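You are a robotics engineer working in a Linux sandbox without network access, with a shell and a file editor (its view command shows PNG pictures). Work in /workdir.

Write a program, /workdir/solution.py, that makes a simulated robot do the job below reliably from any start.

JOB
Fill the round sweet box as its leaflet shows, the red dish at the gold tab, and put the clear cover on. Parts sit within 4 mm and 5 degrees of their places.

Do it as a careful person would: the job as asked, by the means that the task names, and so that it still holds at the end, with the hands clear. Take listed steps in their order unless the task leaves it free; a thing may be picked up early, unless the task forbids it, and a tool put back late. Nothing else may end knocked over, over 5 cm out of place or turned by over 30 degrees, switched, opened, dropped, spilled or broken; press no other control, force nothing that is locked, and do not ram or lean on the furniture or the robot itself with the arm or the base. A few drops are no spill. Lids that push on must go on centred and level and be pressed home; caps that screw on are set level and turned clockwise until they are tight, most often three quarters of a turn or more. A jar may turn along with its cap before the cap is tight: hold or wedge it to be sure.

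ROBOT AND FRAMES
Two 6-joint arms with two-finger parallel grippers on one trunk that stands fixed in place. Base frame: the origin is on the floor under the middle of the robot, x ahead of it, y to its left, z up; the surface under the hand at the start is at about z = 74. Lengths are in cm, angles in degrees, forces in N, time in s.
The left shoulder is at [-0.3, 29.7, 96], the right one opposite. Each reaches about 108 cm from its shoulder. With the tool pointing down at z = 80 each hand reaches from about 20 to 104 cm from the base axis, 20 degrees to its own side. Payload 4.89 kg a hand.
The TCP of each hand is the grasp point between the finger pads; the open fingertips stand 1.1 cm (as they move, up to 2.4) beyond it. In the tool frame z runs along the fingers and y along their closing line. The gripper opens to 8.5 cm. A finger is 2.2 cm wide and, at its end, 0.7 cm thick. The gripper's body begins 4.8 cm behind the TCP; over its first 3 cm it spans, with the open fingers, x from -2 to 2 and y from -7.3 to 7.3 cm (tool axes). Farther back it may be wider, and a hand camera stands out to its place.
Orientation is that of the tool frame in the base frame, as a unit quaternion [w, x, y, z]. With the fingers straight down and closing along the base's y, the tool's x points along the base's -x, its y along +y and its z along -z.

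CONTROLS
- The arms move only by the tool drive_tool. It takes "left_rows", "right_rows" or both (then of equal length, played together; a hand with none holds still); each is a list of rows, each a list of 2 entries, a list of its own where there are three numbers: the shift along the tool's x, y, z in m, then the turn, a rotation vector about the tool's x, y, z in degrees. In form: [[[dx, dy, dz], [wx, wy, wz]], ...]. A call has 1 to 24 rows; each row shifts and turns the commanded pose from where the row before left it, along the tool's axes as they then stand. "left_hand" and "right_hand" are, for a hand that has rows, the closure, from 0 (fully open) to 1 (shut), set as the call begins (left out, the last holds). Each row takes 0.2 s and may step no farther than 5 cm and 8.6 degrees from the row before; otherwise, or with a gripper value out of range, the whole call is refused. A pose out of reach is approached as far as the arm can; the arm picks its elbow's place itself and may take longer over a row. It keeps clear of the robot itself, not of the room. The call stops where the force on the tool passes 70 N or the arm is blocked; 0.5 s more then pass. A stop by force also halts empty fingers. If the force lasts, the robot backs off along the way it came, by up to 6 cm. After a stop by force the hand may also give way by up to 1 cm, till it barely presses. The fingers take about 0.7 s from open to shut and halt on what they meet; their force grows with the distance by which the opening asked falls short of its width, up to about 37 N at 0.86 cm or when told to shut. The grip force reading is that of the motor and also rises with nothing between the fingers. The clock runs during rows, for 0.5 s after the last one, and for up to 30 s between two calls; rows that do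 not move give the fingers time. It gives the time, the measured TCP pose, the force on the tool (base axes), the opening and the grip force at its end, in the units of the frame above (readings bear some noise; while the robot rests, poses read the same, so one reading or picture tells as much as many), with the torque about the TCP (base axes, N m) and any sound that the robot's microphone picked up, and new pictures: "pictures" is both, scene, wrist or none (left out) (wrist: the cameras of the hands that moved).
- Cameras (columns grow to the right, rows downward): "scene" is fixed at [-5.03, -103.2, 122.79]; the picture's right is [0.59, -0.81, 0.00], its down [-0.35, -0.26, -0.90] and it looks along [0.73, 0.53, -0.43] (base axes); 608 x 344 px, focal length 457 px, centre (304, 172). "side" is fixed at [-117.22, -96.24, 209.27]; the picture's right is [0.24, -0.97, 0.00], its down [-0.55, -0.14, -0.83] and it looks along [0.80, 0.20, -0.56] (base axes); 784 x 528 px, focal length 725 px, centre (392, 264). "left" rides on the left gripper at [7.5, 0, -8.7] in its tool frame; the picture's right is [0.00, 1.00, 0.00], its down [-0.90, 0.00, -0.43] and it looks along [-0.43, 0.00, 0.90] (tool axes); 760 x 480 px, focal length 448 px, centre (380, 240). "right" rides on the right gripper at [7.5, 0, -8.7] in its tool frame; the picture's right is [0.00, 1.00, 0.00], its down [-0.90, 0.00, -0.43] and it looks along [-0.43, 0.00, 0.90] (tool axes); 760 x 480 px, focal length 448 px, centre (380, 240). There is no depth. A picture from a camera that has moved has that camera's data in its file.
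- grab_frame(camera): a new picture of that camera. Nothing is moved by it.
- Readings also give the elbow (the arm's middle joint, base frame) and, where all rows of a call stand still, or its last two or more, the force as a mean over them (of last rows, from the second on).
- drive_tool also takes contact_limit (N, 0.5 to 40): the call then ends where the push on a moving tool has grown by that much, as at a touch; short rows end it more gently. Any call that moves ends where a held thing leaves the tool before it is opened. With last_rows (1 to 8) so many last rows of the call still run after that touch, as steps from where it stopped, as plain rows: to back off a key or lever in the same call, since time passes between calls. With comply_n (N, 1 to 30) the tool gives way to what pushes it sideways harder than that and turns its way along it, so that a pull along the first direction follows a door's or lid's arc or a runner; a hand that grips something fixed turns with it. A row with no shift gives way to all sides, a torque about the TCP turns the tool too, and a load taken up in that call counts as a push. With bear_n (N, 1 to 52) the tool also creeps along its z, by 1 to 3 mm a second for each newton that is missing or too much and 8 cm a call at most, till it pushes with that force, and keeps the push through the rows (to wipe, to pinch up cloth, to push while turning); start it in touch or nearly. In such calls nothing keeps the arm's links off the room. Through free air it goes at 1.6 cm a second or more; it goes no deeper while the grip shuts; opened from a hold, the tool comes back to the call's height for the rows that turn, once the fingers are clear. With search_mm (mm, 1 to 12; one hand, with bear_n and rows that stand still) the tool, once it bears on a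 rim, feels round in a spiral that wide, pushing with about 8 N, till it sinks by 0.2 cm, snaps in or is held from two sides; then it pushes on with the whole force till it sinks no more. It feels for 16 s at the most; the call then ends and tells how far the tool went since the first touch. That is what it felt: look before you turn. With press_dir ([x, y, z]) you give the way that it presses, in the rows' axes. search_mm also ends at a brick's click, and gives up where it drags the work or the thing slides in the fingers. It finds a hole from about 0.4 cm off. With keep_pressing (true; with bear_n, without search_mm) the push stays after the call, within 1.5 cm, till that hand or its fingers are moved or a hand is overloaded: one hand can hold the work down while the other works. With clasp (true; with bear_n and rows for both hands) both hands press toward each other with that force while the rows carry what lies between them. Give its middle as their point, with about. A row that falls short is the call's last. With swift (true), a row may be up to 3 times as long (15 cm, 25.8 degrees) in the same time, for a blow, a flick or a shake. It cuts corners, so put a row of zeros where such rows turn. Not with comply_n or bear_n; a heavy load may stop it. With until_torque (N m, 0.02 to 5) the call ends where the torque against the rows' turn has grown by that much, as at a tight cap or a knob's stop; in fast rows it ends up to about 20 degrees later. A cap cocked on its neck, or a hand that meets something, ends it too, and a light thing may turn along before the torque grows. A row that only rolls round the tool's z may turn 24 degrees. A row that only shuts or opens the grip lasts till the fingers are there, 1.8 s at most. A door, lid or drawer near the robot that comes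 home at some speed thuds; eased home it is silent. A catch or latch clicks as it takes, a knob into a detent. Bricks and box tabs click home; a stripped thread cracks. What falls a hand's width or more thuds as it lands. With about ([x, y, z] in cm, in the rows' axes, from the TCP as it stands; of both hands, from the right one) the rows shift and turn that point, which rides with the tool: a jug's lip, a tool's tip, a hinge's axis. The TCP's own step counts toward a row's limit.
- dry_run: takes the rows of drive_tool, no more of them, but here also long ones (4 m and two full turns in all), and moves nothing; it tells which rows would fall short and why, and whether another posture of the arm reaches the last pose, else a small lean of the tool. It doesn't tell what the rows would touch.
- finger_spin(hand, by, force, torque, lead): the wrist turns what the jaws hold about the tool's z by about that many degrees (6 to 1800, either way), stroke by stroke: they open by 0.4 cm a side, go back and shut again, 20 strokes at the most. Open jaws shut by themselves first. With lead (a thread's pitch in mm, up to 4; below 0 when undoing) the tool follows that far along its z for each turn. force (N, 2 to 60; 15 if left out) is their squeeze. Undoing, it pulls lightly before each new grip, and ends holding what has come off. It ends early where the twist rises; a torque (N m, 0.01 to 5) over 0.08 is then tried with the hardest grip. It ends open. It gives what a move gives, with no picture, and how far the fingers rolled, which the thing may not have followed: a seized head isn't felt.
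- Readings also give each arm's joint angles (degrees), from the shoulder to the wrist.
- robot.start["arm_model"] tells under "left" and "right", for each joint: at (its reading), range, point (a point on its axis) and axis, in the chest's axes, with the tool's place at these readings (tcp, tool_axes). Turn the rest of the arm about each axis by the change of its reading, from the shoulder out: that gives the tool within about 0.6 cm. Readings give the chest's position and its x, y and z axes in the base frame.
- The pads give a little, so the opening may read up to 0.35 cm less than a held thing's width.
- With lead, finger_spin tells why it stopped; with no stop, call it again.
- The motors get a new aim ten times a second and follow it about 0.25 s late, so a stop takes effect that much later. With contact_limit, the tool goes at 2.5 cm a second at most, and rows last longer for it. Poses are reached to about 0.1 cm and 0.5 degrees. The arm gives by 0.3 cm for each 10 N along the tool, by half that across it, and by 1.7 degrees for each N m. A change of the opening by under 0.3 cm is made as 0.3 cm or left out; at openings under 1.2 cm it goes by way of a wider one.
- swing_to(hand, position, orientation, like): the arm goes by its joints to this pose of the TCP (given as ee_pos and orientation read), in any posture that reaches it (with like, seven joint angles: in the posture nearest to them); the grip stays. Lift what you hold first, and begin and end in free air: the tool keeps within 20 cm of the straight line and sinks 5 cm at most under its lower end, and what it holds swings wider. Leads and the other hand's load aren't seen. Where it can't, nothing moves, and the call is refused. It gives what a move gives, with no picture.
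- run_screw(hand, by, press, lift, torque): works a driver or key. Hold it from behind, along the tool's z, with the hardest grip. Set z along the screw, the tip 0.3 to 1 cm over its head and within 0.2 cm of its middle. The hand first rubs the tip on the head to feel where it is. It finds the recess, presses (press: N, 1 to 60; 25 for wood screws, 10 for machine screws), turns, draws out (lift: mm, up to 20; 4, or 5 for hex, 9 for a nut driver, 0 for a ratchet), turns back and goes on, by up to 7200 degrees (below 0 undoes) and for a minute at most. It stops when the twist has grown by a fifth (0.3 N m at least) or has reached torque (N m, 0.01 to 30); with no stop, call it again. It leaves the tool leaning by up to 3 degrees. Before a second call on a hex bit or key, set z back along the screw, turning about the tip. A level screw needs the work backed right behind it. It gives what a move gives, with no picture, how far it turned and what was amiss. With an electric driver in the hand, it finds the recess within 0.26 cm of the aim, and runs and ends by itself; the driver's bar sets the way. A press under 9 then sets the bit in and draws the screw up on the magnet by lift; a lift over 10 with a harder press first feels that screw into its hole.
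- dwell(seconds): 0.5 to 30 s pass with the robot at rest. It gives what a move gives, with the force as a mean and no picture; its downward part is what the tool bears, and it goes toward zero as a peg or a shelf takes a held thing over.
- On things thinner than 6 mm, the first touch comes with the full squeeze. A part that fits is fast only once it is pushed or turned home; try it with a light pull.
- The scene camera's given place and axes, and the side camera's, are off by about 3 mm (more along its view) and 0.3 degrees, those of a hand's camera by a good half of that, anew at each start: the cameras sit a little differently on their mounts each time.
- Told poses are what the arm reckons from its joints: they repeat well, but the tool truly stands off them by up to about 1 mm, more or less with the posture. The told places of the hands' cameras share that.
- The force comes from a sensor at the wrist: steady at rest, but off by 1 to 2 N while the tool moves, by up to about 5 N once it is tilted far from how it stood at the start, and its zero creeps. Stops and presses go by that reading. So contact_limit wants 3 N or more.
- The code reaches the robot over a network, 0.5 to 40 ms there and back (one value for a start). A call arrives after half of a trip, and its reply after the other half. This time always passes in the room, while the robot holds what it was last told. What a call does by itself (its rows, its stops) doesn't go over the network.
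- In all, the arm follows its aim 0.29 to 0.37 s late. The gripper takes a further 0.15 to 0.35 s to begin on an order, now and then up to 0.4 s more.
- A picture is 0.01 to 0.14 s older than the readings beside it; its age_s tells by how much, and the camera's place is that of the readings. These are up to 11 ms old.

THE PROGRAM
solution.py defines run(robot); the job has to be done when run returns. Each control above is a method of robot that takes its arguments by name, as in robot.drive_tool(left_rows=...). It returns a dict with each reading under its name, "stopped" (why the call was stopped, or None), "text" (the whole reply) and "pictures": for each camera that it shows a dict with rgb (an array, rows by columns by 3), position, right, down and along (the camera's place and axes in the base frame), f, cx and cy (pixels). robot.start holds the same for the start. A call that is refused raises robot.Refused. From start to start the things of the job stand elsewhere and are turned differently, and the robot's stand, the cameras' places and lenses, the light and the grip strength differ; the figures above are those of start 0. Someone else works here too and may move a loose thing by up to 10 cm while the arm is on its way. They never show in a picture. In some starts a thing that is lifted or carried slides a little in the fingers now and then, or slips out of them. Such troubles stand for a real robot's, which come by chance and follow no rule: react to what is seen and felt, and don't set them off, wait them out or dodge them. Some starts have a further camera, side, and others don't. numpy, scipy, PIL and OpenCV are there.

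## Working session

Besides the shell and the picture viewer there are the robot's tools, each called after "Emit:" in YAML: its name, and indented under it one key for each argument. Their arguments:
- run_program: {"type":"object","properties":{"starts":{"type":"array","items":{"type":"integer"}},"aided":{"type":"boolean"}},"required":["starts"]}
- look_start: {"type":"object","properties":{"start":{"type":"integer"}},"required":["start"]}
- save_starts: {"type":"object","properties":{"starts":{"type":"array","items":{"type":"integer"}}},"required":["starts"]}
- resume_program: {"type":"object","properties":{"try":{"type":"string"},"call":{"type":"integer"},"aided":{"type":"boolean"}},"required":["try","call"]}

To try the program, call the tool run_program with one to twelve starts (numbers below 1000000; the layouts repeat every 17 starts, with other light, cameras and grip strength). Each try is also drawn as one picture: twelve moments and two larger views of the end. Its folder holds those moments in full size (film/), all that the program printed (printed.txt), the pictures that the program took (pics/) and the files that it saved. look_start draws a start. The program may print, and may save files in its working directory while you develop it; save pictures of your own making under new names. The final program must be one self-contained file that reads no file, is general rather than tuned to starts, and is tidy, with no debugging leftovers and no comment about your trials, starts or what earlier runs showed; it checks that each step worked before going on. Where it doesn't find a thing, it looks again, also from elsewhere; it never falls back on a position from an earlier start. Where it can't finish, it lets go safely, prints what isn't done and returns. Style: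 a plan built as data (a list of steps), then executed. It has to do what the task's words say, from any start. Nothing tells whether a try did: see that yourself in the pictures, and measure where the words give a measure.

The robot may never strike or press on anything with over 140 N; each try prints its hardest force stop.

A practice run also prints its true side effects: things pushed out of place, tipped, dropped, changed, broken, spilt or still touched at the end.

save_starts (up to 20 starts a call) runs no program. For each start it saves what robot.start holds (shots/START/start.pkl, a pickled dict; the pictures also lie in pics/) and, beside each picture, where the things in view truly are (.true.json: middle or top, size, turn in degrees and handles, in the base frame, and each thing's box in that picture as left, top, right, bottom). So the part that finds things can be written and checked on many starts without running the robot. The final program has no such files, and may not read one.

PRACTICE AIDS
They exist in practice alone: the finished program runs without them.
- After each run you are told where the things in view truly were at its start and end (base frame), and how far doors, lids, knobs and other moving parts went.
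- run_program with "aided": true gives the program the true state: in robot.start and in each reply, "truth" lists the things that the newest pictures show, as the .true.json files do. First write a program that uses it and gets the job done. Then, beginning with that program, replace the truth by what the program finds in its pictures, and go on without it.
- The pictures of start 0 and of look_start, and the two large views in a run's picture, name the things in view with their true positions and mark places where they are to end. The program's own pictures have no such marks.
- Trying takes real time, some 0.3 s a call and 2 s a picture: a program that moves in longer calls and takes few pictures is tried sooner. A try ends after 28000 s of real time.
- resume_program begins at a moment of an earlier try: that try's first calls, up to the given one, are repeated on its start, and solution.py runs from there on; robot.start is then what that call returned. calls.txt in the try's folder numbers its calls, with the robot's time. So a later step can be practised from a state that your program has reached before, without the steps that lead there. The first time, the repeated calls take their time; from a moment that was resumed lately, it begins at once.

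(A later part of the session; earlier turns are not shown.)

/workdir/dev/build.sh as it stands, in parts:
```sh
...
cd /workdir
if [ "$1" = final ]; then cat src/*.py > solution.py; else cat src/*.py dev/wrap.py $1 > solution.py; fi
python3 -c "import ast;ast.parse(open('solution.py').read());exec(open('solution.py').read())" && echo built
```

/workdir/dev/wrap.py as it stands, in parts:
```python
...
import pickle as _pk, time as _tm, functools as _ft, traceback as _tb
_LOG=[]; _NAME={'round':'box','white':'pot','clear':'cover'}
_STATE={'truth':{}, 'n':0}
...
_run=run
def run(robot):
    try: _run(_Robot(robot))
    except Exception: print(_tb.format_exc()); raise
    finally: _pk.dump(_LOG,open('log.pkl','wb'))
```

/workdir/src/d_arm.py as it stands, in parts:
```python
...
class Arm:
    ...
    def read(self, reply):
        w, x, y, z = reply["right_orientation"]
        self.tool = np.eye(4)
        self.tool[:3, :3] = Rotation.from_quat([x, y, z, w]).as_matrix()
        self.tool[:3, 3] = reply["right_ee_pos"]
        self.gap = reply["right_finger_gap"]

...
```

Emit:
run_program:
  starts: [0,1,2,3]
  aided: true

```text
start 0: the program ran to its end; ended at 468 s after 240 calls; force stops 0; side effects: none; picture: runs/007_start0/film.png
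truly, at the start (base frame, cm): round enamel box middle [62.7, -56.5, 75.1], turned 46.0 degrees; red sweet dish middle [41.8, -49.3, 75.9], turned -84.0 degrees; orange sweet dish middle [78.7, -19.2, 75.9], turned 33.0 degrees; yellow sweet dish middle [88.1, -48.2, 75.9], turned 91.0 degrees; green sweet dish middle [66.0, -29.5, 75.9], turned 129.0 degrees; blue sweet dish middle [32.8, -62.9, 75.9], turned -21.0 degrees; purple sweet dish middle [93.1, -38.1, 75.9], turned 97.0 degrees; pink sweet dish middle [79.0, -39.5, 75.9], turned -81.0 degrees; white centre pot middle [91.6, -20.1, 76.6], turned 107.0 degrees; clear cover middle [45.9, -78.0, 78.3], turned -133.0 degrees
truly, at the end (base frame, cm): round enamel box middle [62.7, -56.5, 75.1], turned 46.0 degrees; red sweet dish middle [66.6, -60.4, 76.6], turned 46.0 degrees; orange sweet dish middle [68.4, -55.1, 76.6], turned 97.0 degrees; yellow sweet dish middle [65.3, -50.5, 76.6], turned 149.0 degrees; green sweet dish middle [59.8, -49.9, 76.6], turned -160.0 degrees; blue sweet dish middle [56.0, -53.8, 76.6], turned -108.0 degrees; purple sweet dish middle [56.6, -59.3, 76.6], turned -57.0 degrees; pink sweet dish middle [61.4, -62.2, 76.6], turned -6.0 degrees; white centre pot middle [62.1, -55.9, 77.3], turned 108.0 degrees; clear cover middle [62.0, -55.9, 79.0], turned -133.0 degrees
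truly, parts that move: spray bottle trigger turns from 0 (shut) to 20 (open) degrees: -0 at the start, -0 to -0 on the way, -0 at the end
 s0.47 a0.82 n737  T[-0.16, -0.11, 0.0] -0.3
    offset cover [-0.01, 0.02, -0.0, 0.0, 0.0, 77.67]
put the cover on: the cover part does not sit right
  #200 t377.3 n7  p[61.89, -56.03, 89.84] q6 0.0 F[-0.6, 0.7, -0.7] g8.51 
  #201 picture 50
  #202 t379.4 n7  p[61.84, -55.91, 104.07] q6 0.2 F[0.7, 0.4, -0.9] g8.51 
  #203 t382.2 n11  p[54.04, -25.2, 111.83] q6 30.1 F[-0.2, -0.8, -0.7] g8.51 
  #204 picture 51
  #205 t385.0 n11  p[37.7, -49.95, 111.94] q6 29.5 F[1.1, 0.4, -1.0] g8.51 
  #206 picture 52
  #207 t390.1 n22  p[70.37, -42.7, 111.95] q6 -60.1 F[-0.5, -0.6, -1.3] g8.51 
  #208 picture 53
  #209 t394.7 n20  p[66.16, -59.64, 112.05] q6 50.2 F[0.0, 0.3, -1.5] g8.51 
  #210 t399.4 n20  p[61.91, -76.64, 112.0] q6 160.0 F[-0.2, 0.6, -0.3] g8.51 
  #211 picture 54
  #212 t403.6 n18  p[48.53, -68.17, 112.01] q6 49.8 F[0.4, -0.5, -0.4] g8.51 
  #213 t407.6 n17  p[35.23, -59.62, 112.01] q6 -60.0 F[0.3, 0.4, -1.2] g8.51 
  #214 picture 55
  #215 t411.4 n16  p[73.59, -30.0, 112.03] q6 60.1 F[-0.1, 0.0, -1.3] g8.51 
  #216 picture 56
  #217 t415.5 n17  p[62.83, -41.79, 112.06] q6 -49.7 F[-0.1, 0.0, -1.2] g8.51 
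  #218 t419.3 n16  p[52.21, -53.57, 112.1] q6 -160.3 F[0.5, 0.5, 0.0] g8.51 
  #219 picture 57
put the cover on: not to be seen: cover
  #220 t422.8 n14  p[56.99, -54.8, 100.97] q6 -79.9 F[0.3, 0.5, -0.3] g8.51 
  #221 t426.2 n14  p[61.86, -55.94, 89.85] q6 0.1 F[0.4, -0.4, -0.7] g8.51 
  #222 picture 58
  #223 t428.2 n7  p[61.87, -56.03, 104.01] q6 -0.1 F[0.1, 0.1, -1.3] g8.51 
  #224 t431.0 n11  p[54.07, -25.17, 111.98] q6 29.9 F[-0.4, -0.3, -0.5] g8.51 
  #225 picture 59
  #226 t433.9 n11  p[37.65, -49.9, 112.0] q6 29.7 F[0.5, 0.7, -0.9] g8.51 
  #227 picture 60
  #228 t438.9 n22  p[70.35, -42.67, 111.97] q6 -59.7 F[0.3, 0.2, 0.0] g8.51 
  #229 picture 61
  #230 t443.6 n20  p[66.14, -59.71, 112.03] q6 49.8 F[-0.3, 0.6, 0.1] g8.51 
  #231 t448.2 n20  p[61.87, -76.61, 112.0] q6 160.0 F[-0.1, 1.0, -0.3] g8.51 
  #232 picture 62
  #233 t452.4 n18  p[48.56, -68.05, 112.03] q6 50.3 F[0.4, 0.3, -0.4] g8.51 
  #234 t456.6 n18  p[35.26, -59.62, 112.08] q6 -60.2 F[0.9, -0.9, 0.3] g8.51 
  #235 picture 63
  #236 t460.5 n16  p[73.61, -30.1, 111.98] q6 60.0 F[-0.1, -0.3, -0.9] g8.51 
  #237 picture 64
  #238 t464.6 n17  p[62.79, -41.87, 111.99] q6 -50.1 F[-0.9, 0.8, -0.3] g8.51 
  #239 t468.4 n16  p[52.13, -53.52, 112.08] q6 -159.5 F[-0.6, 0.2, -1.0] g8.51 
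  #240 picture 65
put the cover on: not to be seen: cover
Not done: put the cover on; take the hand away

start 1: the program ran to its end; ended at 619 s after 292 calls; force stops 0; side effects: none; picture: runs/007_start1/film.png
truly, at the start (base frame, cm): round enamel box middle [62.6, -55.3, 75.1], turned -136.0 degrees; red sweet dish middle [37.1, -54.9, 75.9], turned -34.0 degrees; orange sweet dish middle [79.5, -30.6, 75.9], turned 111.0 degrees; yellow sweet dish middle [84.1, -40.6, 75.9], turned -24.0 degrees; green sweet dish middle [63.1, -30.7, 75.9], turned 56.0 degrees; blue sweet dish middle [32.0, -63.8, 75.9], turned -15.0 degrees; purple sweet dish middle [94.7, -34.9, 75.9], turned -13.0 degrees; pink sweet dish middle [70.8, -39.0, 75.9], turned 43.0 degrees; white centre pot middle [83.3, -16.7, 76.6], turned 11.0 degrees; clear cover middle [46.7, -75.8, 78.3], turned -133.0 degrees
truly, at the end (base frame, cm): round enamel box middle [62.6, -55.3, 75.1], turned -136.0 degrees; red sweet dish middle [58.8, -51.3, 76.6], turned -136.0 degrees; orange sweet dish middle [56.9, -56.5, 76.6], turned -85.0 degrees; yellow sweet dish middle [59.5, -61.3, 76.6], turned -33.0 degrees; green sweet dish middle [65.2, -62.0, 76.6], turned 18.0 degrees; blue sweet dish middle [69.2, -58.3, 76.6], turned 69.0 degrees; purple sweet dish middle [68.8, -52.7, 76.6], turned 121.0 degrees; pink sweet dish middle [64.0, -49.6, 76.6], turned 172.0 degrees; white centre pot middle [63.2, -56.0, 77.3], turned 14.0 degrees; clear cover middle [63.2, -55.9, 79.0], turned -133.0 degrees
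truly, parts that move: spray bottle trigger turns from 0 (shut) to 20 (open) degrees: -0 at the start, -0 to -0 on the way, -0 at the end
, 1.9, -0.6] g8.53 
  #250 picture 69
put the cover on: not to be seen: cover
  #251 t522.7 n14  p[58.29, -54.59, 100.92] q6 -80.0 F[0.6, 1.7, -0.6] g8.53 
  #252 t526.2 n14  p[63.18, -55.74, 89.84] q6 -0.2 F[0.6, 2.1, -0.2] g8.53 
  #253 picture 70
  #254 t528.4 n7  p[63.15, -55.71, 104.01] q6 -0.3 F[0.6, 1.3, -1.0] g8.53 
  #255 t531.3 n11  p[55.31, -25.0, 112.09] q6 30.2 F[0.8, 1.2, -0.8] g8.53 
  #256 picture 71
  #257 t534.2 n11  p[38.82, -49.91, 111.99] q6 29.7 F[0.9, 1.9, -0.4] g8.53 
  #258 picture 72
  #259 t539.2 n21  p[71.59, -42.35, 112.01] q6 -60.1 F[0.6, 1.6, -0.5] g8.53 
  #260 picture 73
  #261 t544.0 n20  p[67.46, -59.38, 112.04] q6 50.0 F[1.0, 2.0, -0.7] g8.53 
  #262 t548.6 n20  p[63.37, -76.36, 111.99] q6 159.9 F[0.2, 1.9, -0.7] g8.53 
  #263 picture 74
  #264 t553.0 n18  p[49.94, -67.95, 111.93] q6 50.1 F[0.9, 1.8, -0.6] g8.53 
  #265 t557.3 n18  p[36.51, -59.73, 112.09] q6 -60.2 F[1.1, 1.7, -0.7] g8.53 
  #266 picture 75
  #267 t561.3 n16  p[74.52, -29.71, 111.9] q6 59.8 F[0.4, 1.6, -0.5] g8.53 
  #268 picture 76
  #269 t565.4 n17  p[64.02, -41.57, 111.98] q6 -50.0 F[1.2, 2.3, -0.6] g8.53 
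  #270 t569.3 n16  p[53.38, -53.38, 111.95] q6 -160.0 F[0.8, 2.0, -0.6] g8.53 
  #271 picture 77
put the cover on: not to be seen: cover
  #272 t572.9 n14  p[58.2, -54.54, 100.87] q6 -80.1 F[1.0, 2.3, -0.1] g8.53 
  #273 t576.4 n14  p[63.25, -55.79, 89.85] q6 0.0 F[0.6, 2.2, -0.3] g8.53 
  #274 picture 78
  #275 t578.5 n7  p[63.12, -55.76, 103.97] q6 -0.1 F[1.2, 1.8, -0.8] g8.53 
  #276 t581.4 n11  p[55.28, -24.98, 112.05] q6 30.5 F[0.9, 1.4, -0.5] g8.53 
  #277 picture 79
  #278 t584.4 n11  p[38.97, -49.95, 112.0] q6 29.7 F[1.3, 2.0, -0.3] g8.53 
  #279 picture 80
  #280 t589.3 n21  p[71.55, -42.49, 111.95] q6 -59.9 F[0.7, 2.1, -0.6] g8.53 
  #281 picture 81
  #282 t594.1 n20  p[67.39, -59.39, 111.96] q6 49.9 F[1.0, 2.0, -0.8] g8.53 
  #283 t598.8 n20  p[63.35, -76.35, 111.98] q6 160.0 F[1.1, 2.4, -0.5] g8.53 
  #284 picture 82
  #285 t603.1 n18  p[49.95, -67.97, 111.94] q6 50.0 F[1.3, 1.5, -0.7] g8.53 
  #286 t607.4 n18  p[36.44, -59.67, 112.06] q6 -60.2 F[0.9, 1.5, -0.2] g8.53 
  #287 picture 83
  #288 t611.4 n16  p[74.67, -29.82, 111.87] q6 59.9 F[0.6, 1.7, -0.6] g8.53 
  #289 picture 84
  #290 t615.5 n17  p[63.99, -41.55, 111.94] q6 -49.7 F[1.2, 2.0, -0.6] g8.53 
  #291 t619.4 n16  p[53.41, -53.46, 112.08] q6 -159.6 F[0.8, 2.0, -0.5] g8.53 
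  #292 picture 85
put the cover on: not to be seen: cover
Not done: put the cover on; take the hand away

start 2: the program ran to its end; ended at 748 s after 345 calls; force stops 0; side effects: none; picture: runs/007_start2/film.png
truly, at the start (base frame, cm): round enamel box middle [64.3, -54.8, 75.1], turned 44.0 degrees; red sweet dish middle [32.1, -60.9, 75.9], turned 122.0 degrees; orange sweet dish middle [82.4, -23.7, 75.9], turned -157.0 degrees; yellow sweet dish middle [85.3, -39.8, 75.9], turned 175.0 degrees; green sweet dish middle [64.9, -28.8, 75.9], turned -103.0 degrees; blue sweet dish middle [23.2, -66.0, 75.9], turned 32.0 degrees; purple sweet dish middle [99.1, -31.6, 75.9], turned -19.0 degrees; pink sweet dish middle [71.9, -39.7, 75.9], turned -40.0 degrees; white centre pot middle [71.2, -17.9, 76.6], turned -56.0 degrees; clear cover middle [46.0, -73.7, 78.3], turned 144.0 degrees; spray bottle trigger middle [14.5, -103.5, 102.5], turned to -0.0 degrees (shut 0.0, open 20.0); spray bottle middle [17.7, -105.4, 93.5], turned -30.0 degrees
truly, at the end (base frame, cm): round enamel box middle [64.3, -54.8, 75.1], turned 44.0 degrees; red sweet dish middle [68.1, -58.7, 76.6], turned 44.0 degrees; orange sweet dish middle [70.0, -53.5, 76.6], turned 95.0 degrees; yellow sweet dish middle [67.2, -48.8, 76.6], turned 147.0 degrees; green sweet dish middle [62.6, -41.2, 76.3], turned -143.0 degrees; blue sweet dish middle [57.7, -52.0, 76.6], turned -110.0 degrees; purple sweet dish middle [58.2, -57.4, 76.6], turned -58.0 degrees; pink sweet dish middle [62.9, -60.5, 76.6], turned -8.0 degrees; white centre pot middle [71.2, -17.9, 76.6], turned -56.0 degrees; clear cover middle [46.0, -73.7, 78.3], turned 144.0 degrees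; sweet box leaflet middle [85.0, -71.5, 87.3], turned -142.0 degrees
truly, parts that move: spray bottle trigger turns from 0 (shut) to 20 (open) degrees: -0 at the start, -0 to -0 on the way, -0 at the end
 112.04] q6 30.2 F[0.4, 0.2, 2.1] g8.53 
  #321 picture 97
    detect green (62.70,-40.86,74.00 y128.9 l0.0) s0.59 a0.62 n73 v0.89  T[0.1, 0.34, 0.1] 1.9
  #322 t695.0 n21  p[71.71, -40.52, 111.94] q6 -60.1 F[0.3, -0.6, 1.3] g8.53 
  #323 picture 98
    detect green (62.53,-40.95,74.00 y127.1 l0.0) s0.67 a0.67 n60 v0.87  T[-0.07, 0.25, 0.1] 0.1
  #324 t699.6 n16  p[67.08, -40.83, 99.22] q6 34.8 F[1.0, 0.1, 1.2] g8.53 
  #325 t703.5 n16  p[62.55, -40.9, 86.47] q6 130.6 F[0.9, -0.3, 2.1] g8.53 
  #326 t705.0 n4  p[62.54, -40.9, 84.14] q6 130.1 F[1.1, -0.1, 1.0] g8.53 
  #327 picture 99
    detect green (62.40,-41.18,74.00 y125.1 l0.0) s0.60 a0.59 n57 v0.77  T[-0.2, 0.02, 0.1] -1.9
  #328 t707.8 n8  p[62.55, -40.91, 103.94] q6 130.1 F[0.7, -0.1, 0.7] g8.53 
  #329 t712.5 n20  p[54.92, -23.76, 112.01] q6 29.7 F[1.1, -0.6, 0.9] g8.53 
  #330 picture 100
    detect green (62.40,-40.94,74.00 y-112.7 l0.0) s0.33 a0.55 n41 v0.64  T[-0.2, 0.26, 0.1] 120.3
  #331 t716.0 n11  p[39.17, -48.96, 111.99] q6 30.2 F[1.6, -0.2, 1.5] g8.53 
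  #332 picture 101
    detect green (62.65,-40.91,74.00 y127.9 l0.0) s0.59 a0.64 n74 v0.89  T[0.05, 0.29, 0.1] 0.9
  #333 t721.5 n21  p[71.71, -40.54, 111.93] q6 -60.0 F[0.2, -0.7, 2.0] g8.53 
  #334 picture 102
    detect green (62.49,-40.97,74.00 y127.2 l0.0) s0.67 a0.67 n61 v0.89  T[-0.11, 0.23, 0.1] 0.2
  #335 t726.0 n16  p[67.15, -40.83, 99.23] q6 35.0 F[1.2, 0.2, 1.7] g8.53 
  #336 t729.9 n16  p[62.53, -40.97, 86.44] q6 130.1 F[1.2, -0.4, 1.3] g8.53 
  #337 t731.4 n4  p[62.49, -40.92, 84.12] q6 130.0 F[1.1, -0.2, 1.5] g8.53 
  #338 picture 103
    detect green (62.37,-41.07,74.00 y128.5 l0.0) s0.66 a0.57 n55 v0.79  T[-0.23, 0.13, 0.1] 1.5
  #339 t734.3 n8  p[62.43, -40.85, 104.05] q6 130.1 F[0.9, -0.3, 1.4] g8.53 
  #340 t739.0 n20  p[54.82, -23.6, 111.91] q6 30.2 F[1.0, -0.8, 1.2] g8.53 
  #341 picture 104
    detect green (62.51,-41.04,74.00 y127.9 l0.0) s0.49 a0.78 n63 v0.69  T[-0.09, 0.16, 0.1] 0.9
  #342 t742.5 n11  p[39.22, -49.01, 112.08] q6 30.1 F[0.7, 0.6, 1.5] g8.53 
  #343 picture 105
    detect green (62.65,-40.90,74.00 y128.3 l0.0) s0.60 a0.66 n76 v0.89  T[0.05, 0.3, 0.1] 1.3
  #344 t748.0 n21  p[71.67, -40.43, 111.92] q6 -60.2 F[1.0, -0.5, 2.2] g8.53 
  #345 picture 106
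    detect green (62.52,-40.96,74.00 y127.0 l0.0) s0.68 a0.67 n62 v0.89  T[-0.08, 0.24, 0.1] 0.0
put the green dish in: the green part does not show clearly
Not done: put the green dish in; put the pot in the middle; put the cover on; take the hand away

start 3: the program ran to its end; ended at 545 s after 266 calls; force stops 0; side effects: none; picture: runs/007_start3/film.png
truly, at the start (base frame, cm): round enamel box middle [60.9, -64.2, 75.1], turned -140.0 degrees; red sweet dish middle [37.1, -61.7, 75.9], turned 102.0 degrees; orange sweet dish middle [89.4, -28.9, 75.9], turned -71.0 degrees; yellow sweet dish middle [87.5, -51.9, 75.9], turned -104.0 degrees; green sweet dish middle [66.0, -34.0, 75.9], turned -14.0 degrees; blue sweet dish middle [27.2, -72.6, 75.9], turned 174.0 degrees; purple sweet dish middle [80.3, -38.5, 75.9], turned 116.0 degrees; pink sweet dish middle [71.4, -45.4, 75.9], turned -90.0 degrees; white centre pot middle [75.7, -24.9, 76.6], turned 35.0 degrees; clear cover middle [40.2, -83.6, 78.3], turned -137.0 degrees; price scale plug middle [4.5, -90.3, 89.0], turned -45.0 degrees; price scale cord middle [-5.1, -85.9, 81.2]
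truly, at the end (base frame, cm): round enamel box middle [60.9, -64.2, 75.1], turned -140.0 degrees; red sweet dish middle [57.4, -60.1, 76.6], turned -141.0 degrees; orange sweet dish middle [55.0, -65.0, 76.6], turned -89.0 degrees; yellow sweet dish middle [57.6, -70.0, 76.6], turned -37.0 degrees; green sweet dish middle [63.0, -71.1, 76.6], turned 14.0 degrees; blue sweet dish middle [67.2, -67.6, 76.6], turned 66.0 degrees; purple sweet dish middle [67.2, -62.1, 76.6], turned 117.0 degrees; pink sweet dish middle [62.8, -58.6, 76.6], turned 169.0 degrees; white centre pot middle [61.5, -64.9, 77.3], turned 35.0 degrees; clear cover middle [61.4, -64.9, 79.0], turned -137.0 degrees
-0.5, -0.6] g8.51 
  #227 picture 60
  #228 t456.0 n7  p[61.28, -64.73, 104.04] q6 -0.2 F[-1.0, -0.4, -1.0] g8.51 
  #229 t458.8 n11  p[58.3, -33.29, 111.92] q6 30.6 F[-1.1, -0.5, -0.9] g8.51 
  #230 picture 61
  #231 t461.5 n10  p[38.25, -55.37, 111.95] q6 29.6 F[-1.0, 0.2, -0.7] g8.51 
  #232 picture 62
  #233 t466.4 n21  p[71.65, -53.15, 111.94] q6 -59.7 F[-1.1, 0.1, -0.9] g8.51 
  #234 picture 63
  #235 t471.0 n20  p[64.93, -69.24, 111.98] q6 50.1 F[-0.8, 0.1, -1.0] g8.51 
  #236 t475.6 n20  p[58.2, -85.37, 111.99] q6 159.8 F[-0.8, 0.3, -1.0] g8.51 
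  #237 picture 64
  #238 t479.9 n18  p[46.36, -74.89, 112.02] q6 50.3 F[-0.9, -0.8, -1.1] g8.51 
  #239 t484.1 n18  p[34.31, -64.6, 112.04] q6 -60.0 F[-0.8, -0.4, -1.2] g8.51 
  #240 picture 65
  #241 t488.0 n16  p[76.5, -40.76, 111.88] q6 59.9 F[-0.9, -0.2, -1.0] g8.51 
  #242 picture 66
    detect cover (70.90,-87.23,74.00 y0.0 l0.0) s0.17 a0.24 n21 v0.73  T[9.5, -22.33, -0.7]
  #243 t492.1 n17  p[64.3, -51.05, 111.93] q6 -50.3 F[-0.8, 0.3, -1.1] g8.51 
  #244 t495.9 n16  p[52.03, -61.1, 112.1] q6 -159.9 F[-0.9, -0.2, -1.0] g8.51 
  #245 picture 67
put the cover on: not to be seen: cover
  #246 t499.4 n14  p[56.6, -62.97, 100.94] q6 -79.7 F[-0.8, 0.0, -0.6] g8.51 
  #247 t502.8 n14  p[61.35, -64.84, 89.89] q6 -0.1 F[-1.2, 0.1, -0.8] g8.51 
  #248 picture 68
  #249 t504.9 n7  p[61.33, -64.77, 103.97] q6 -0.1 F[-1.1, 0.0, -0.9] g8.51 
  #250 t507.7 n11  p[58.06, -33.32, 111.94] q6 30.2 F[-1.5, -0.2, -1.3] g8.51 
  #251 picture 69
  #252 t510.3 n10  p[38.29, -55.44, 111.99] q6 29.6 F[-1.2, 0.1, -0.8] g8.51 
  #253 picture 70
  #254 t515.2 n21  p[71.6, -53.01, 111.94] q6 -59.8 F[-1.6, -0.1, -1.1] g8.51 
  #255 picture 71
  #256 t519.9 n20  p[64.94, -69.18, 112.05] q6 49.9 F[-1.2, -0.1, -1.0] g8.51 
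  #257 t524.5 n20  p[58.25, -85.29, 111.99] q6 160.0 F[-0.8, 0.3, -1.6] g8.51 
  #258 picture 72
  #259 t528.8 n18  p[46.32, -74.97, 111.94] q6 50.2 F[-0.7, 0.0, -0.8] g8.51 
  #260 t533.0 n18  p[34.29, -64.6, 112.11] q6 -60.0 F[-0.7, -0.4, -1.3] g8.51 
  #261 picture 73
  #262 t536.9 n16  p[76.52, -40.89, 112.07] q6 59.8 F[-1.2, -0.2, -1.1] g8.51 
  #263 picture 74
    detect cover (70.90,-87.13,74.00 y0.0 l0.0) s0.17 a0.24 n21 v0.73  T[9.5, -22.23, -0.7]
  #264 t541.0 n17  p[64.3, -50.96, 112.13] q6 -50.2 F[-0.9, 0.2, -0.7] g8.51 
  #265 t544.8 n16  p[51.93, -61.04, 112.03] q6 -159.4 F[-0.9, 0.2, -1.0] g8.51 
  #266 picture 75
put the cover on: not to be seen: cover
Not done: put the cover on; take the hand away
```

```bash
cd /workdir; python3 - <<'E'
s=open('dev/wrap.py').read()
s=s.replace("_LOG=[];","_TR=open('trace.txt','w') if False else None\nimport builtins as _bi\ndef _t(*a):\n    _bi.print(*a,file=_TR,flush=True)\ndef print(*a):\n    _bi.print(*[str(x)[:170] for x in a]); _t('!!',*a)\n_LOG=[];")
head,tail=s.split("_LOG=[];")
tail=tail.replace("print(","_t(").replace("_t(_tb.format_exc())","_bi.print(_tb.format_exc())").replace("def run(robot):\n","def run(robot):\n    global _TR; _TR=open('trace.txt','w')\n")
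open('dev/wrap.py','w').write(head+"_LOG=[];"+tail)
E
for s in 0 1 2 3; do echo "--- $s"; grep -n -v "^  #\|^    \|^==" runs/007_start$s/printed.txt | cut -c1-200 | head -8;  grep "stopped in\|stopped" runs/007_start$s/printed.txt | grep -v "as much as was asked" | cut -c1-330; done; grep -A62 "== put the pot" runs/007_start0/printed.txt | cut -c1-150 | grep -v "picture"
```

```text
--- 0
309:put the cover on: the cover part is no longer between the fingers
320:put the cover on: the cover part is no longer between the fingers
351:put the cover on: the cover part does not sit right
372:put the cover on: not to be seen: cover
394:put the cover on: not to be seen: cover
395:Not done: put the cover on; take the hand away
--- 1
379:put the cover on: the cover part does not sit right
401:put the cover on: not to be seen: cover
423:put the cover on: not to be seen: cover
445:put the cover on: not to be seen: cover
467:put the cover on: not to be seen: cover
468:Not done: put the cover on; take the hand away
--- 2
127:put the red dish in: stopped in row 11 (right hand): the held thing left the tool; the commanded pose is now the measured one
301:put the green dish in: stopped in row 9 (right hand): the held thing left the tool; the commanded pose is now the measured one
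358:put the green dish in: the green part does not show clearly
414:put the green dish in: the green part does not show clearly
474:put the green dish in: the green part does not show clearly
535:put the green dish in: the green part does not show clearly
536:Not done: put the green dish in; put the pot in the middle; put the cover on; take the hand away
  #64 t136.1 n11  p[32.15, -60.93, 87.61] q6 -2.1 F[-0.3, -0.1, 0.6] g4.48 stopped in row 11 (right hand): the held thing left the tool; the commanded pose is now the measured one heard: thud
put the red dish in: stopped in row 11 (right hand): the held thing left the tool; the commanded pose is now the measured one
  #176 t360.1 n11  p[61.9, -46.2, 83.39] q6 -42.0 F[1.3, 0.7, 1.1] g0.0 stopped in row 9 (right hand): the held thing left the tool; the commanded pose is now the measured one
put the green dish in: stopped in row 9 (right hand): the held thing left the tool; the commanded pose is now the measured one
--- 3
340:put the cover on: the cover part is no longer between the fingers
371:put the cover on: the cover part does not sit right
393:put the cover on: not to be seen: cover
416:put the cover on: not to be seen: cover
439:put the cover on: not to be seen: cover
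440:Not done: put the cover on; take the hand away
== put the pot in the middle cpu 21
  #149 t289.6 n4  p[59.7, -49.87, 86.45] q6 -42.6 F[-0.6, 0.6, -0.9] g8.51 
  #150 t292.8 n13  p[91.45, -20.21, 86.39] q6 0.0 F[-1.2, -1.0, -1.0] g8.51 
  #151 t294.2 n4  p[91.54, -20.28, 86.2] q6 -0.2 F[-0.1, 0.2, -0.7] g8.51 
    detect pot (91.51,-20.24,74.00 y0.0 l0.0) s0.88 a0.98 n65 v1.00  T[-0.09, -0.14, 0.0]
  #153 t296.1 n2 {'right_hand': 0.5070422535211268} p[91.53, -20.27, 86.09] q6 -0.2 F[-0.1, 0.0, 0.1] g4.25 
  #154 t297.7 n5  p[91.51, -20.28, 82.54] q6 -0.1 F[-0.1, 0.9, 0.0] g4.25 
  #155 t300.7 n12 {'contact_limit': 6} p[91.47, -20.27, 80.13] q6 0.4 F[-0.4, -0.2, -0.3] g4.25 
      refine pick (91.50,-20.24,74.00 y0.0 l0.0) s0.72 a1.00 n53
  #157 t302.4 n2 {'right_hand': 1.0} p[91.48, -20.29, 80.08] q6 0.3 F[-0.8, 0.3, -0.9] g1.76 
  #158 t304.6 n8  p[91.43, -20.23, 85.55] q6 0.3 F[-0.4, 0.2, -2.0] g1.76 
  #159 t309.6 n22  p[61.98, -56.02, 85.54] q6 -33.0 F[0.2, 1.3, -2.1] g1.76 
      refine see_held (62.05,-56.12,79.53 y-84.4 l0.3) s0.72 a0.96 n51
      refine see_held (62.05,-56.12,79.52 y-84.4 l0.3) s0.72 a0.96 n51
    held pot (62.05,-56.12,79.53 y-84.4 l0.3)  T[-0.05, -0.12, 0.13] in tool [-0.05, -0.08, 6.02] pitch 0.1
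    box (61.90,-55.96,74.00 y-44.3 l0.0) s0.47 a0.88 n459  T[-0.15, -0.09, 0.0] -0.3
    offset pot [0.17, 0.13, 4.81, 0.17, -0.26, 0.0]
  #161 t311.2 n4  p[61.92, -55.9, 85.58] q6 -32.5 F[-0.2, 0.1, -1.8] g1.76 
  #162 t316.4 n24 {'contact_limit': 7} p[61.93, -55.94, 80.78] q6 -33.0 F[-0.6, -0.2, -0.2] g1.76 stopped in row 23 (right hand): the force on the too
    offset pot [0.07, 0.09, 0.05, 0.17, -0.14, 0.0]
  #163 t317.8 n2 {'right_hand': 0.647887323943662} p[61.92, -55.93, 80.77] q6 -32.8 F[-0.9, -0.7, -1.0] g2.97 
  #164 t320.1 n9  p[61.88, -55.9, 86.77] q6 -32.8 F[-0.8, -0.8, -1.2] g2.97 
  #165 t321.8 n2 {'right_hand': 0.0} p[61.88, -55.91, 86.76] q6 -32.8 F[-1.2, -0.3, -1.1] g8.51 
      refine confirm (61.97,-55.97,74.72 y-84.4 l0.0) s0.88 a1.00 n57
    box (61.90,-55.94,74.00 y-44.3 l0.0) s0.56 a0.92 n698  T[-0.16, -0.07, 0.0] -0.3
    offset pot [0.07, 0.03, -0.0, 0.0, 0.0, -40.05]
== put the cover on cpu 22
  #167 t325.0 n12  p[45.83, -78.19, 88.96] q6 -0.2 F[-0.1, 0.3, -1.0] g8.51 
    detect cover (45.82,-78.04,74.00 y0.0 l0.0) s0.81 a0.95 n99 v0.85  T[-0.08, -0.04, 0.0]
  #169 t326.7 n2 {'right_hand': 0.3544600938967136} p[45.83, -78.19, 88.96] q6 -0.2 F[0.1, 0.6, -1.2] g5.52 
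  #170 t328.1 n4  p[45.83, -77.98, 85.76] q6 -0.1 F[-0.9, -0.2, -0.1] g5.52 
  #171 t331.3 n13 {'contact_limit': 6} p[45.81, -78.02, 83.14] q6 0.1 F[0.2, 0.0, -0.2] g5.52 
      refine pick (45.79,-78.09,74.00 y0.0 l0.0) s0.73 a0.55 n49
put the cover on: the cover part is no longer between the fingers
  #173 t333.1 n6  p[45.8, -78.01, 86.46] q6 0.1 F[-1.6, -0.3, -1.3] g5.52 
  #174 t334.5 n2 {'right_hand': 0.0} p[45.8, -78.01, 86.46] q6 0.1 F[-1.2, -0.2, -1.8] g8.51 
  #175 t335.9 n4  p[45.84, -78.03, 89.01] q6 0.4 F[-0.3, 0.7, -1.3] g8.51 
    detect cover (45.81,-78.04,74.00 y0.0 l0.0) s0.80 a0.93 n98 v0.86  T[-0.09, -0.04, 0.0]
  #177 t337.4 n2 {'right_hand': 0.3544600938967136} p[45.81, -78.0, 89.1] q6 0.4 F[-0.5, -0.2, -1.8] g5.52 
  #178 t338.8 n4  p[45.82, -78.06, 85.75] q6 -0.1 F[-0.5, 0.6, -1.3] g5.52 
  #179 t342.0 n13 {'contact_limit': 6} p[45.83, -78.1, 83.07] q6 0.1 F[-0.3, -0.3, -0.7] g5.52 
      refine pick (45.79,-78.07,74.00 y0.0 l0.0) s0.73 a0.58 n51
put the cover on: the cover part is no longer between the fingers
  #181 t343.8 n6  p[45.85, -78.09, 86.5] q6 0.1 F[-0.1, 0.0, -1.6] g5.52 
  #182 t345.4 n2 {'right_hand': 0.0} p[45.84, -78.09, 86.5] q6 0.1 F[0.1, 0.1, -1.5] g8.51 
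  #183 t346.8 n4  p[45.79, -78.05, 89.05] q6 -0.2 F[-0.9, -0.2, -1.5] g8.51 
    detect cover (45.82,-78.05,74.00 y0.0 l0.0) s0.79 a0.91 n95 v0.85  T[-0.08, -0.05, 0.0]
  #185 t348.3 n2 {'right_hand': 0.3544600938967136} p[45.79, -78.06, 89.05] q6 -0.2 F[-0.9, -0.6, -1.6] g5.52 
  #186 t349.7 n4  p[45.77, -78.01, 85.74] q6 0.1 F[-0.3, -0.3, -0.5] g5.52 
  #187 t352.7 n12 {'contact_limit': 6} p[45.84, -78.09, 83.12] q6 -0.2 F[-0.3, 0.3, -1.3] g5.52 
      refine pick (45.80,-78.08,74.00 y0.0 l0.0) s0.73 a0.60 n53
  #189 t354.3 n2 {'right_hand': 1.0} p[45.83, -78.08, 83.13] q6 -0.2 F[-1.6, 0.6, 1.1] g2.64 
  #190 t356.7 n9  p[45.85, -78.11, 89.96] q6 -0.2 F[-0.7, 0.9, -3.8] g2.64 
```

```bash
cd /workdir; sed -n 335,351p runs/007_start0/printed.txt | cut -c1-150; echo; sed -n 108,150p runs/007_start2/printed.txt | cut -c1-150 | grep -v picture; echo; sed -n 292,310p runs/007_start2/printed.txt | cut -c1-150; cat runs/007_start2/calls.txt | sed -n 60,66p | cut -c1-200; grep -n "picture" runs/007_start0/printed.txt | sed -n 46,49p
```

```text
      refine see_held (61.84,-55.91,80.87 y33.4 l0.2) s0.67 a0.94 n76
      refine see_held (61.84,-55.91,80.87 y33.4 l0.2) s0.67 a0.95 n77
    held cover (61.84,-55.91,80.87 y33.4 l0.2)  T[-0.16, -0.11, 0.07] in tool [0.08, -0.13, 9.03] pitch 0.1
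    box (61.91,-55.97,74.00 y-44.3 l0.0) s0.45 a0.95 n586  T[-0.14, -0.1, 0.0] -0.3
    offset cover [-0.02, 0.09, 6.15, -0.13, -0.08, -0.0]
  #193 t361.8 n4  p[62.01, -56.04, 89.92] q6 29.0 F[-0.9, 0.0, -3.3] g2.64 
  #194 t365.6 n16 {'contact_limit': 7} p[62.03, -56.01, 86.78] q6 29.0 F[0.1, -0.3, -2.5] g2.64 
  #195 t369.7 n16 {'contact_limit': 7} p[61.98, -55.99, 83.82] q6 29.0 F[-0.7, 0.7, -2.7] g2.64 stopped in row 16 (right hand): the force on the tool 
    offset cover [-0.06, 0.11, 0.07, 0.33, 0.04, 0.0]
  #196 t371.1 n2 {'right_hand': 0.4718309859154929} p[61.98, -55.99, 83.83] q6 29.0 F[-0.8, 0.4, 0.1] g4.51 
  #197 t373.5 n9  p[61.95, -55.96, 89.76] q6 29.0 F[-0.4, 0.8, -1.2] g4.51 
  #198 t375.1 n2 {'right_hand': 0.0} p[61.95, -55.96, 89.76] q6 29.0 F[-0.5, 0.7, -1.3] g8.51 
  #199 picture 49
      refine confirm (61.89,-55.97,74.72 y33.4 l0.0) s0.37 a0.25 n26
    box (61.89,-55.99,74.00 y-44.3 l0.0) s0.47 a0.82 n737  T[-0.16, -0.11, 0.0] -0.3
    offset cover [-0.01, 0.02, -0.0, 0.0, 0.0, 77.67]
put the cover on: the cover part does not sit right

  #52 t116.6 n9  p[70.05, -53.55, 85.36] q6 62.0 F[0.0, -0.1, 0.8] g6.21 
  #53 t118.1 n2 {'right_hand': 0.0} p[70.05, -53.55, 85.36] q6 62.0 F[0.1, 0.1, 0.7] g8.48 
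      refine confirm (70.11,-53.56,74.72 y5.6 l0.0) s0.90 a0.91 n107
    box (63.72,-54.23,74.00 y-45.6 l0.0) s0.72 a0.92 n366  T[0.04, -0.07, 0.0] 0.4
    offset orange [0.0, 0.02, -0.0, 0.0, 0.0, -0.16]
== put the red dish in cpu 17
  #55 t119.7 n4  p[70.02, -53.54, 86.49] q6 62.0 F[0.6, 0.3, 1.1] g8.48 
  #56 t122.8 n12  p[32.14, -61.02, 86.37] q6 -2.9 F[0.7, 0.0, 1.0] g8.48 
  #57 t124.3 n4  p[32.12, -60.99, 84.09] q6 -2.7 F[0.1, 0.5, 0.4] g8.48 
    detect red (32.16,-60.89,74.00 y31.8 l0.0) s0.75 a0.91 n122 v1.00  T[0.06, 0.01, 0.0] -0.2
  #59 t126.3 n2 {'right_hand': 0.21361502347417838} p[32.11, -60.98, 84.08] q6 -2.7 F[0.0, 0.2, 0.9] g6.67 
  #60 t127.8 n4  p[32.17, -60.93, 81.03] q6 -2.0 F[0.3, 0.7, 1.8] g6.67 
  #61 t131.1 n13 {'contact_limit': 6} p[32.2, -60.94, 78.18] q6 -2.1 F[-0.5, 0.6, 1.3] g6.67 
      refine pick (32.18,-60.89,74.00 y31.6 l0.0) s0.75 a0.84 n113
  #63 t133.5 n2 {'right_hand': 1.0} p[32.2, -60.95, 78.2] q6 -2.1 F[-0.4, -0.1, 0.8] g5.56 
  #64 t136.1 n11  p[32.15, -60.93, 87.61] q6 -2.1 F[-0.3, -0.1, 0.6] g4.48 stopped in row 11 (right hand): the held thing left the tool; the commanded
put the red dish in: stopped in row 11 (right hand): the held thing left the tool; the commanded pose is now the measured one
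  #65 t141.4 n23 {'contact_limit': 5} p[32.17, -60.97, 82.86] q6 -2.2 F[0.4, 0.2, 0.9] g0.0 
  #66 t144.7 n23 {'contact_limit': 5} p[32.15, -60.96, 80.17] q6 -2.2 F[0.1, -0.4, 1.3] g0.0 stopped in row 14 (right hand): the force on the tool cha
  #67 t146.6 n2 {'right_hand': 0.272300469483568} p[32.15, -60.96, 80.17] q6 -2.2 F[-0.1, -0.1, 1.6] g6.21 
  #68 t149.1 n9  p[32.1, -60.94, 86.18] q6 -2.2 F[-0.3, -0.7, 0.5] g6.21 
  #69 t150.5 n2 {'right_hand': 0.0} p[32.1, -60.94, 86.18] q6 -2.2 F[-0.3, -0.8, 1.1] g8.53 
  #70 t152.0 n4  p[32.09, -60.92, 86.44] q6 -2.2 F[0.6, 0.2, 0.7] g8.53 
  #71 t153.5 n4  p[32.09, -60.94, 86.54] q6 -2.2 F[0.3, 0.5, 0.4] g8.53 
  #72 t155.0 n4  p[32.19, -60.86, 86.11] q6 -2.2 F[0.2, -0.2, 0.8] g8.53 
    detect red (32.75,-60.40,74.00 y32.0 l0.0) s0.74 a0.95 n127 v1.00  T[0.05, 0.0, 0.0] 0.0
  #74 t157.1 n4  p[32.19, -60.88, 86.48] q6 -2.2 F[0.7, -0.5, 0.8] g8.53 
  #75 t158.5 n4  p[32.75, -60.45, 86.47] q6 -0.7 F[0.1, -0.7, 0.7] g8.53 
  #76 t160.0 n4  p[32.78, -60.36, 84.16] q6 -1.1 F[0.6, -0.5, 1.1] g8.53 
    detect red (32.78,-60.37,74.00 y32.1 l0.0) s0.75 a0.93 n125 v1.00  T[0.08, 0.03, 0.0] 0.1
  #78 t162.3 n2 {'right_hand': 0.21361502347417838} p[32.77, -60.36, 84.16] q6 -1.1 F[0.6, -0.5, 1.2] g6.72 
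  #79 t163.8 n4  p[32.78, -60.37, 81.0] q6 -0.5 F[0.0, 0.3, 0.8] g6.72 
  #80 t167.1 n13 {'contact_limit': 6} p[32.8, -60.37, 78.13] q6 -0.7 F[0.6, 0.5, 0.8] g6.72 
      refine pick (32.80,-60.39,74.00 y31.9 l0.0) s0.75 a0.83 n111
  #82 t169.4 n2 {'right_hand': 1.0} p[32.8, -60.37, 78.15] q6 -0.8 F[0.4, -0.3, 0.7] g5.56 
  #83 t172.3 n11  p[32.8, -60.43, 87.52] q6 -0.9 F[-0.3, -0.4, -0.2] g5.56 
  #84 t176.6 n18  p[68.21, -58.67, 87.61] q6 108.6 F[0.2, 0.2, -0.1] g5.56 

    detect green (64.92,-28.76,74.00 y167.4 l0.0) s0.82 a0.96 n128 v1.00  T[0.02, 0.04, 0.0] 0.4
  #170 t348.4 n2 {'right_hand': 0.21361502347417838} p[64.9, -28.78, 84.16] q6 -78.0 F[0.7, 0.9, 1.0] g6.67 
  #171 t349.9 n4  p[64.95, -28.71, 81.0] q6 -77.4 F[0.3, 0.3, 1.1] g6.67 
  #172 t353.2 n13 {'contact_limit': 6} p[64.92, -28.81, 78.12] q6 -77.4 F[0.5, -0.2, 1.6] g6.67 
  #173 picture 44
      refine pick (64.91,-28.71,74.00 y167.2 l0.0) s0.80 a0.78 n105
  #174 t355.4 n2 {'right_hand': 1.0} p[64.92, -28.81, 78.14] q6 -77.4 F[0.6, -0.5, 1.7] g5.59 
  #175 t357.7 n8  p[64.92, -28.81, 83.51] q6 -77.4 F[0.2, -0.1, 0.0] g5.59 
  #176 t360.1 n11  p[61.9, -46.2, 83.39] q6 -42.0 F[1.3, 0.7, 1.1] g0.0 stopped in row 9 (right hand): the held thing left the tool; the commanded pos
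put the green dish in: stopped in row 9 (right hand): the held thing left the tool; the commanded pose is now the measured one
  #177 t362.0 n6  p[61.88, -46.18, 86.51] q6 -41.9 F[1.0, 0.7, 0.5] g0.0 
  #178 t363.9 n2 {'right_hand': 0.0} p[61.88, -46.18, 86.51] q6 -42.0 F[1.1, 0.5, 0.6] g8.53 
  #179 t366.8 n11  p[64.94, -28.81, 86.52] q6 -77.7 F[1.0, 0.2, 0.8] g8.53 
  #180 t368.3 n4  p[64.92, -28.81, 84.05] q6 -77.6 F[0.3, -0.1, 1.6] g8.53 
  #181 picture 45
  #182 t370.6 n8  p[64.92, -28.68, 104.06] q6 -77.5 F[0.8, 0.5, 1.5] g8.53 
  #183 t374.7 n17  p[54.85, -23.56, 112.03] q6 30.5 F[1.2, -0.1, 1.0] g8.53 
  #184 picture 46
    detect green (62.52,-41.04,74.00 y128.6 l0.0) s0.49 a0.63 n51 v0.68  T[-0.08, 0.16, 0.1] 1.6
60 127.8 s drive_tool
61 131.1 s drive_tool
62 131.1 s grab_frame
63 133.5 s drive_tool
64 136.1 s drive_tool
65 141.4 s drive_tool
66 144.7 s drive_tool
324:  #184 picture 46
329:  #188 picture 47
334:  #192 picture 48
347:  #199 picture 49
```

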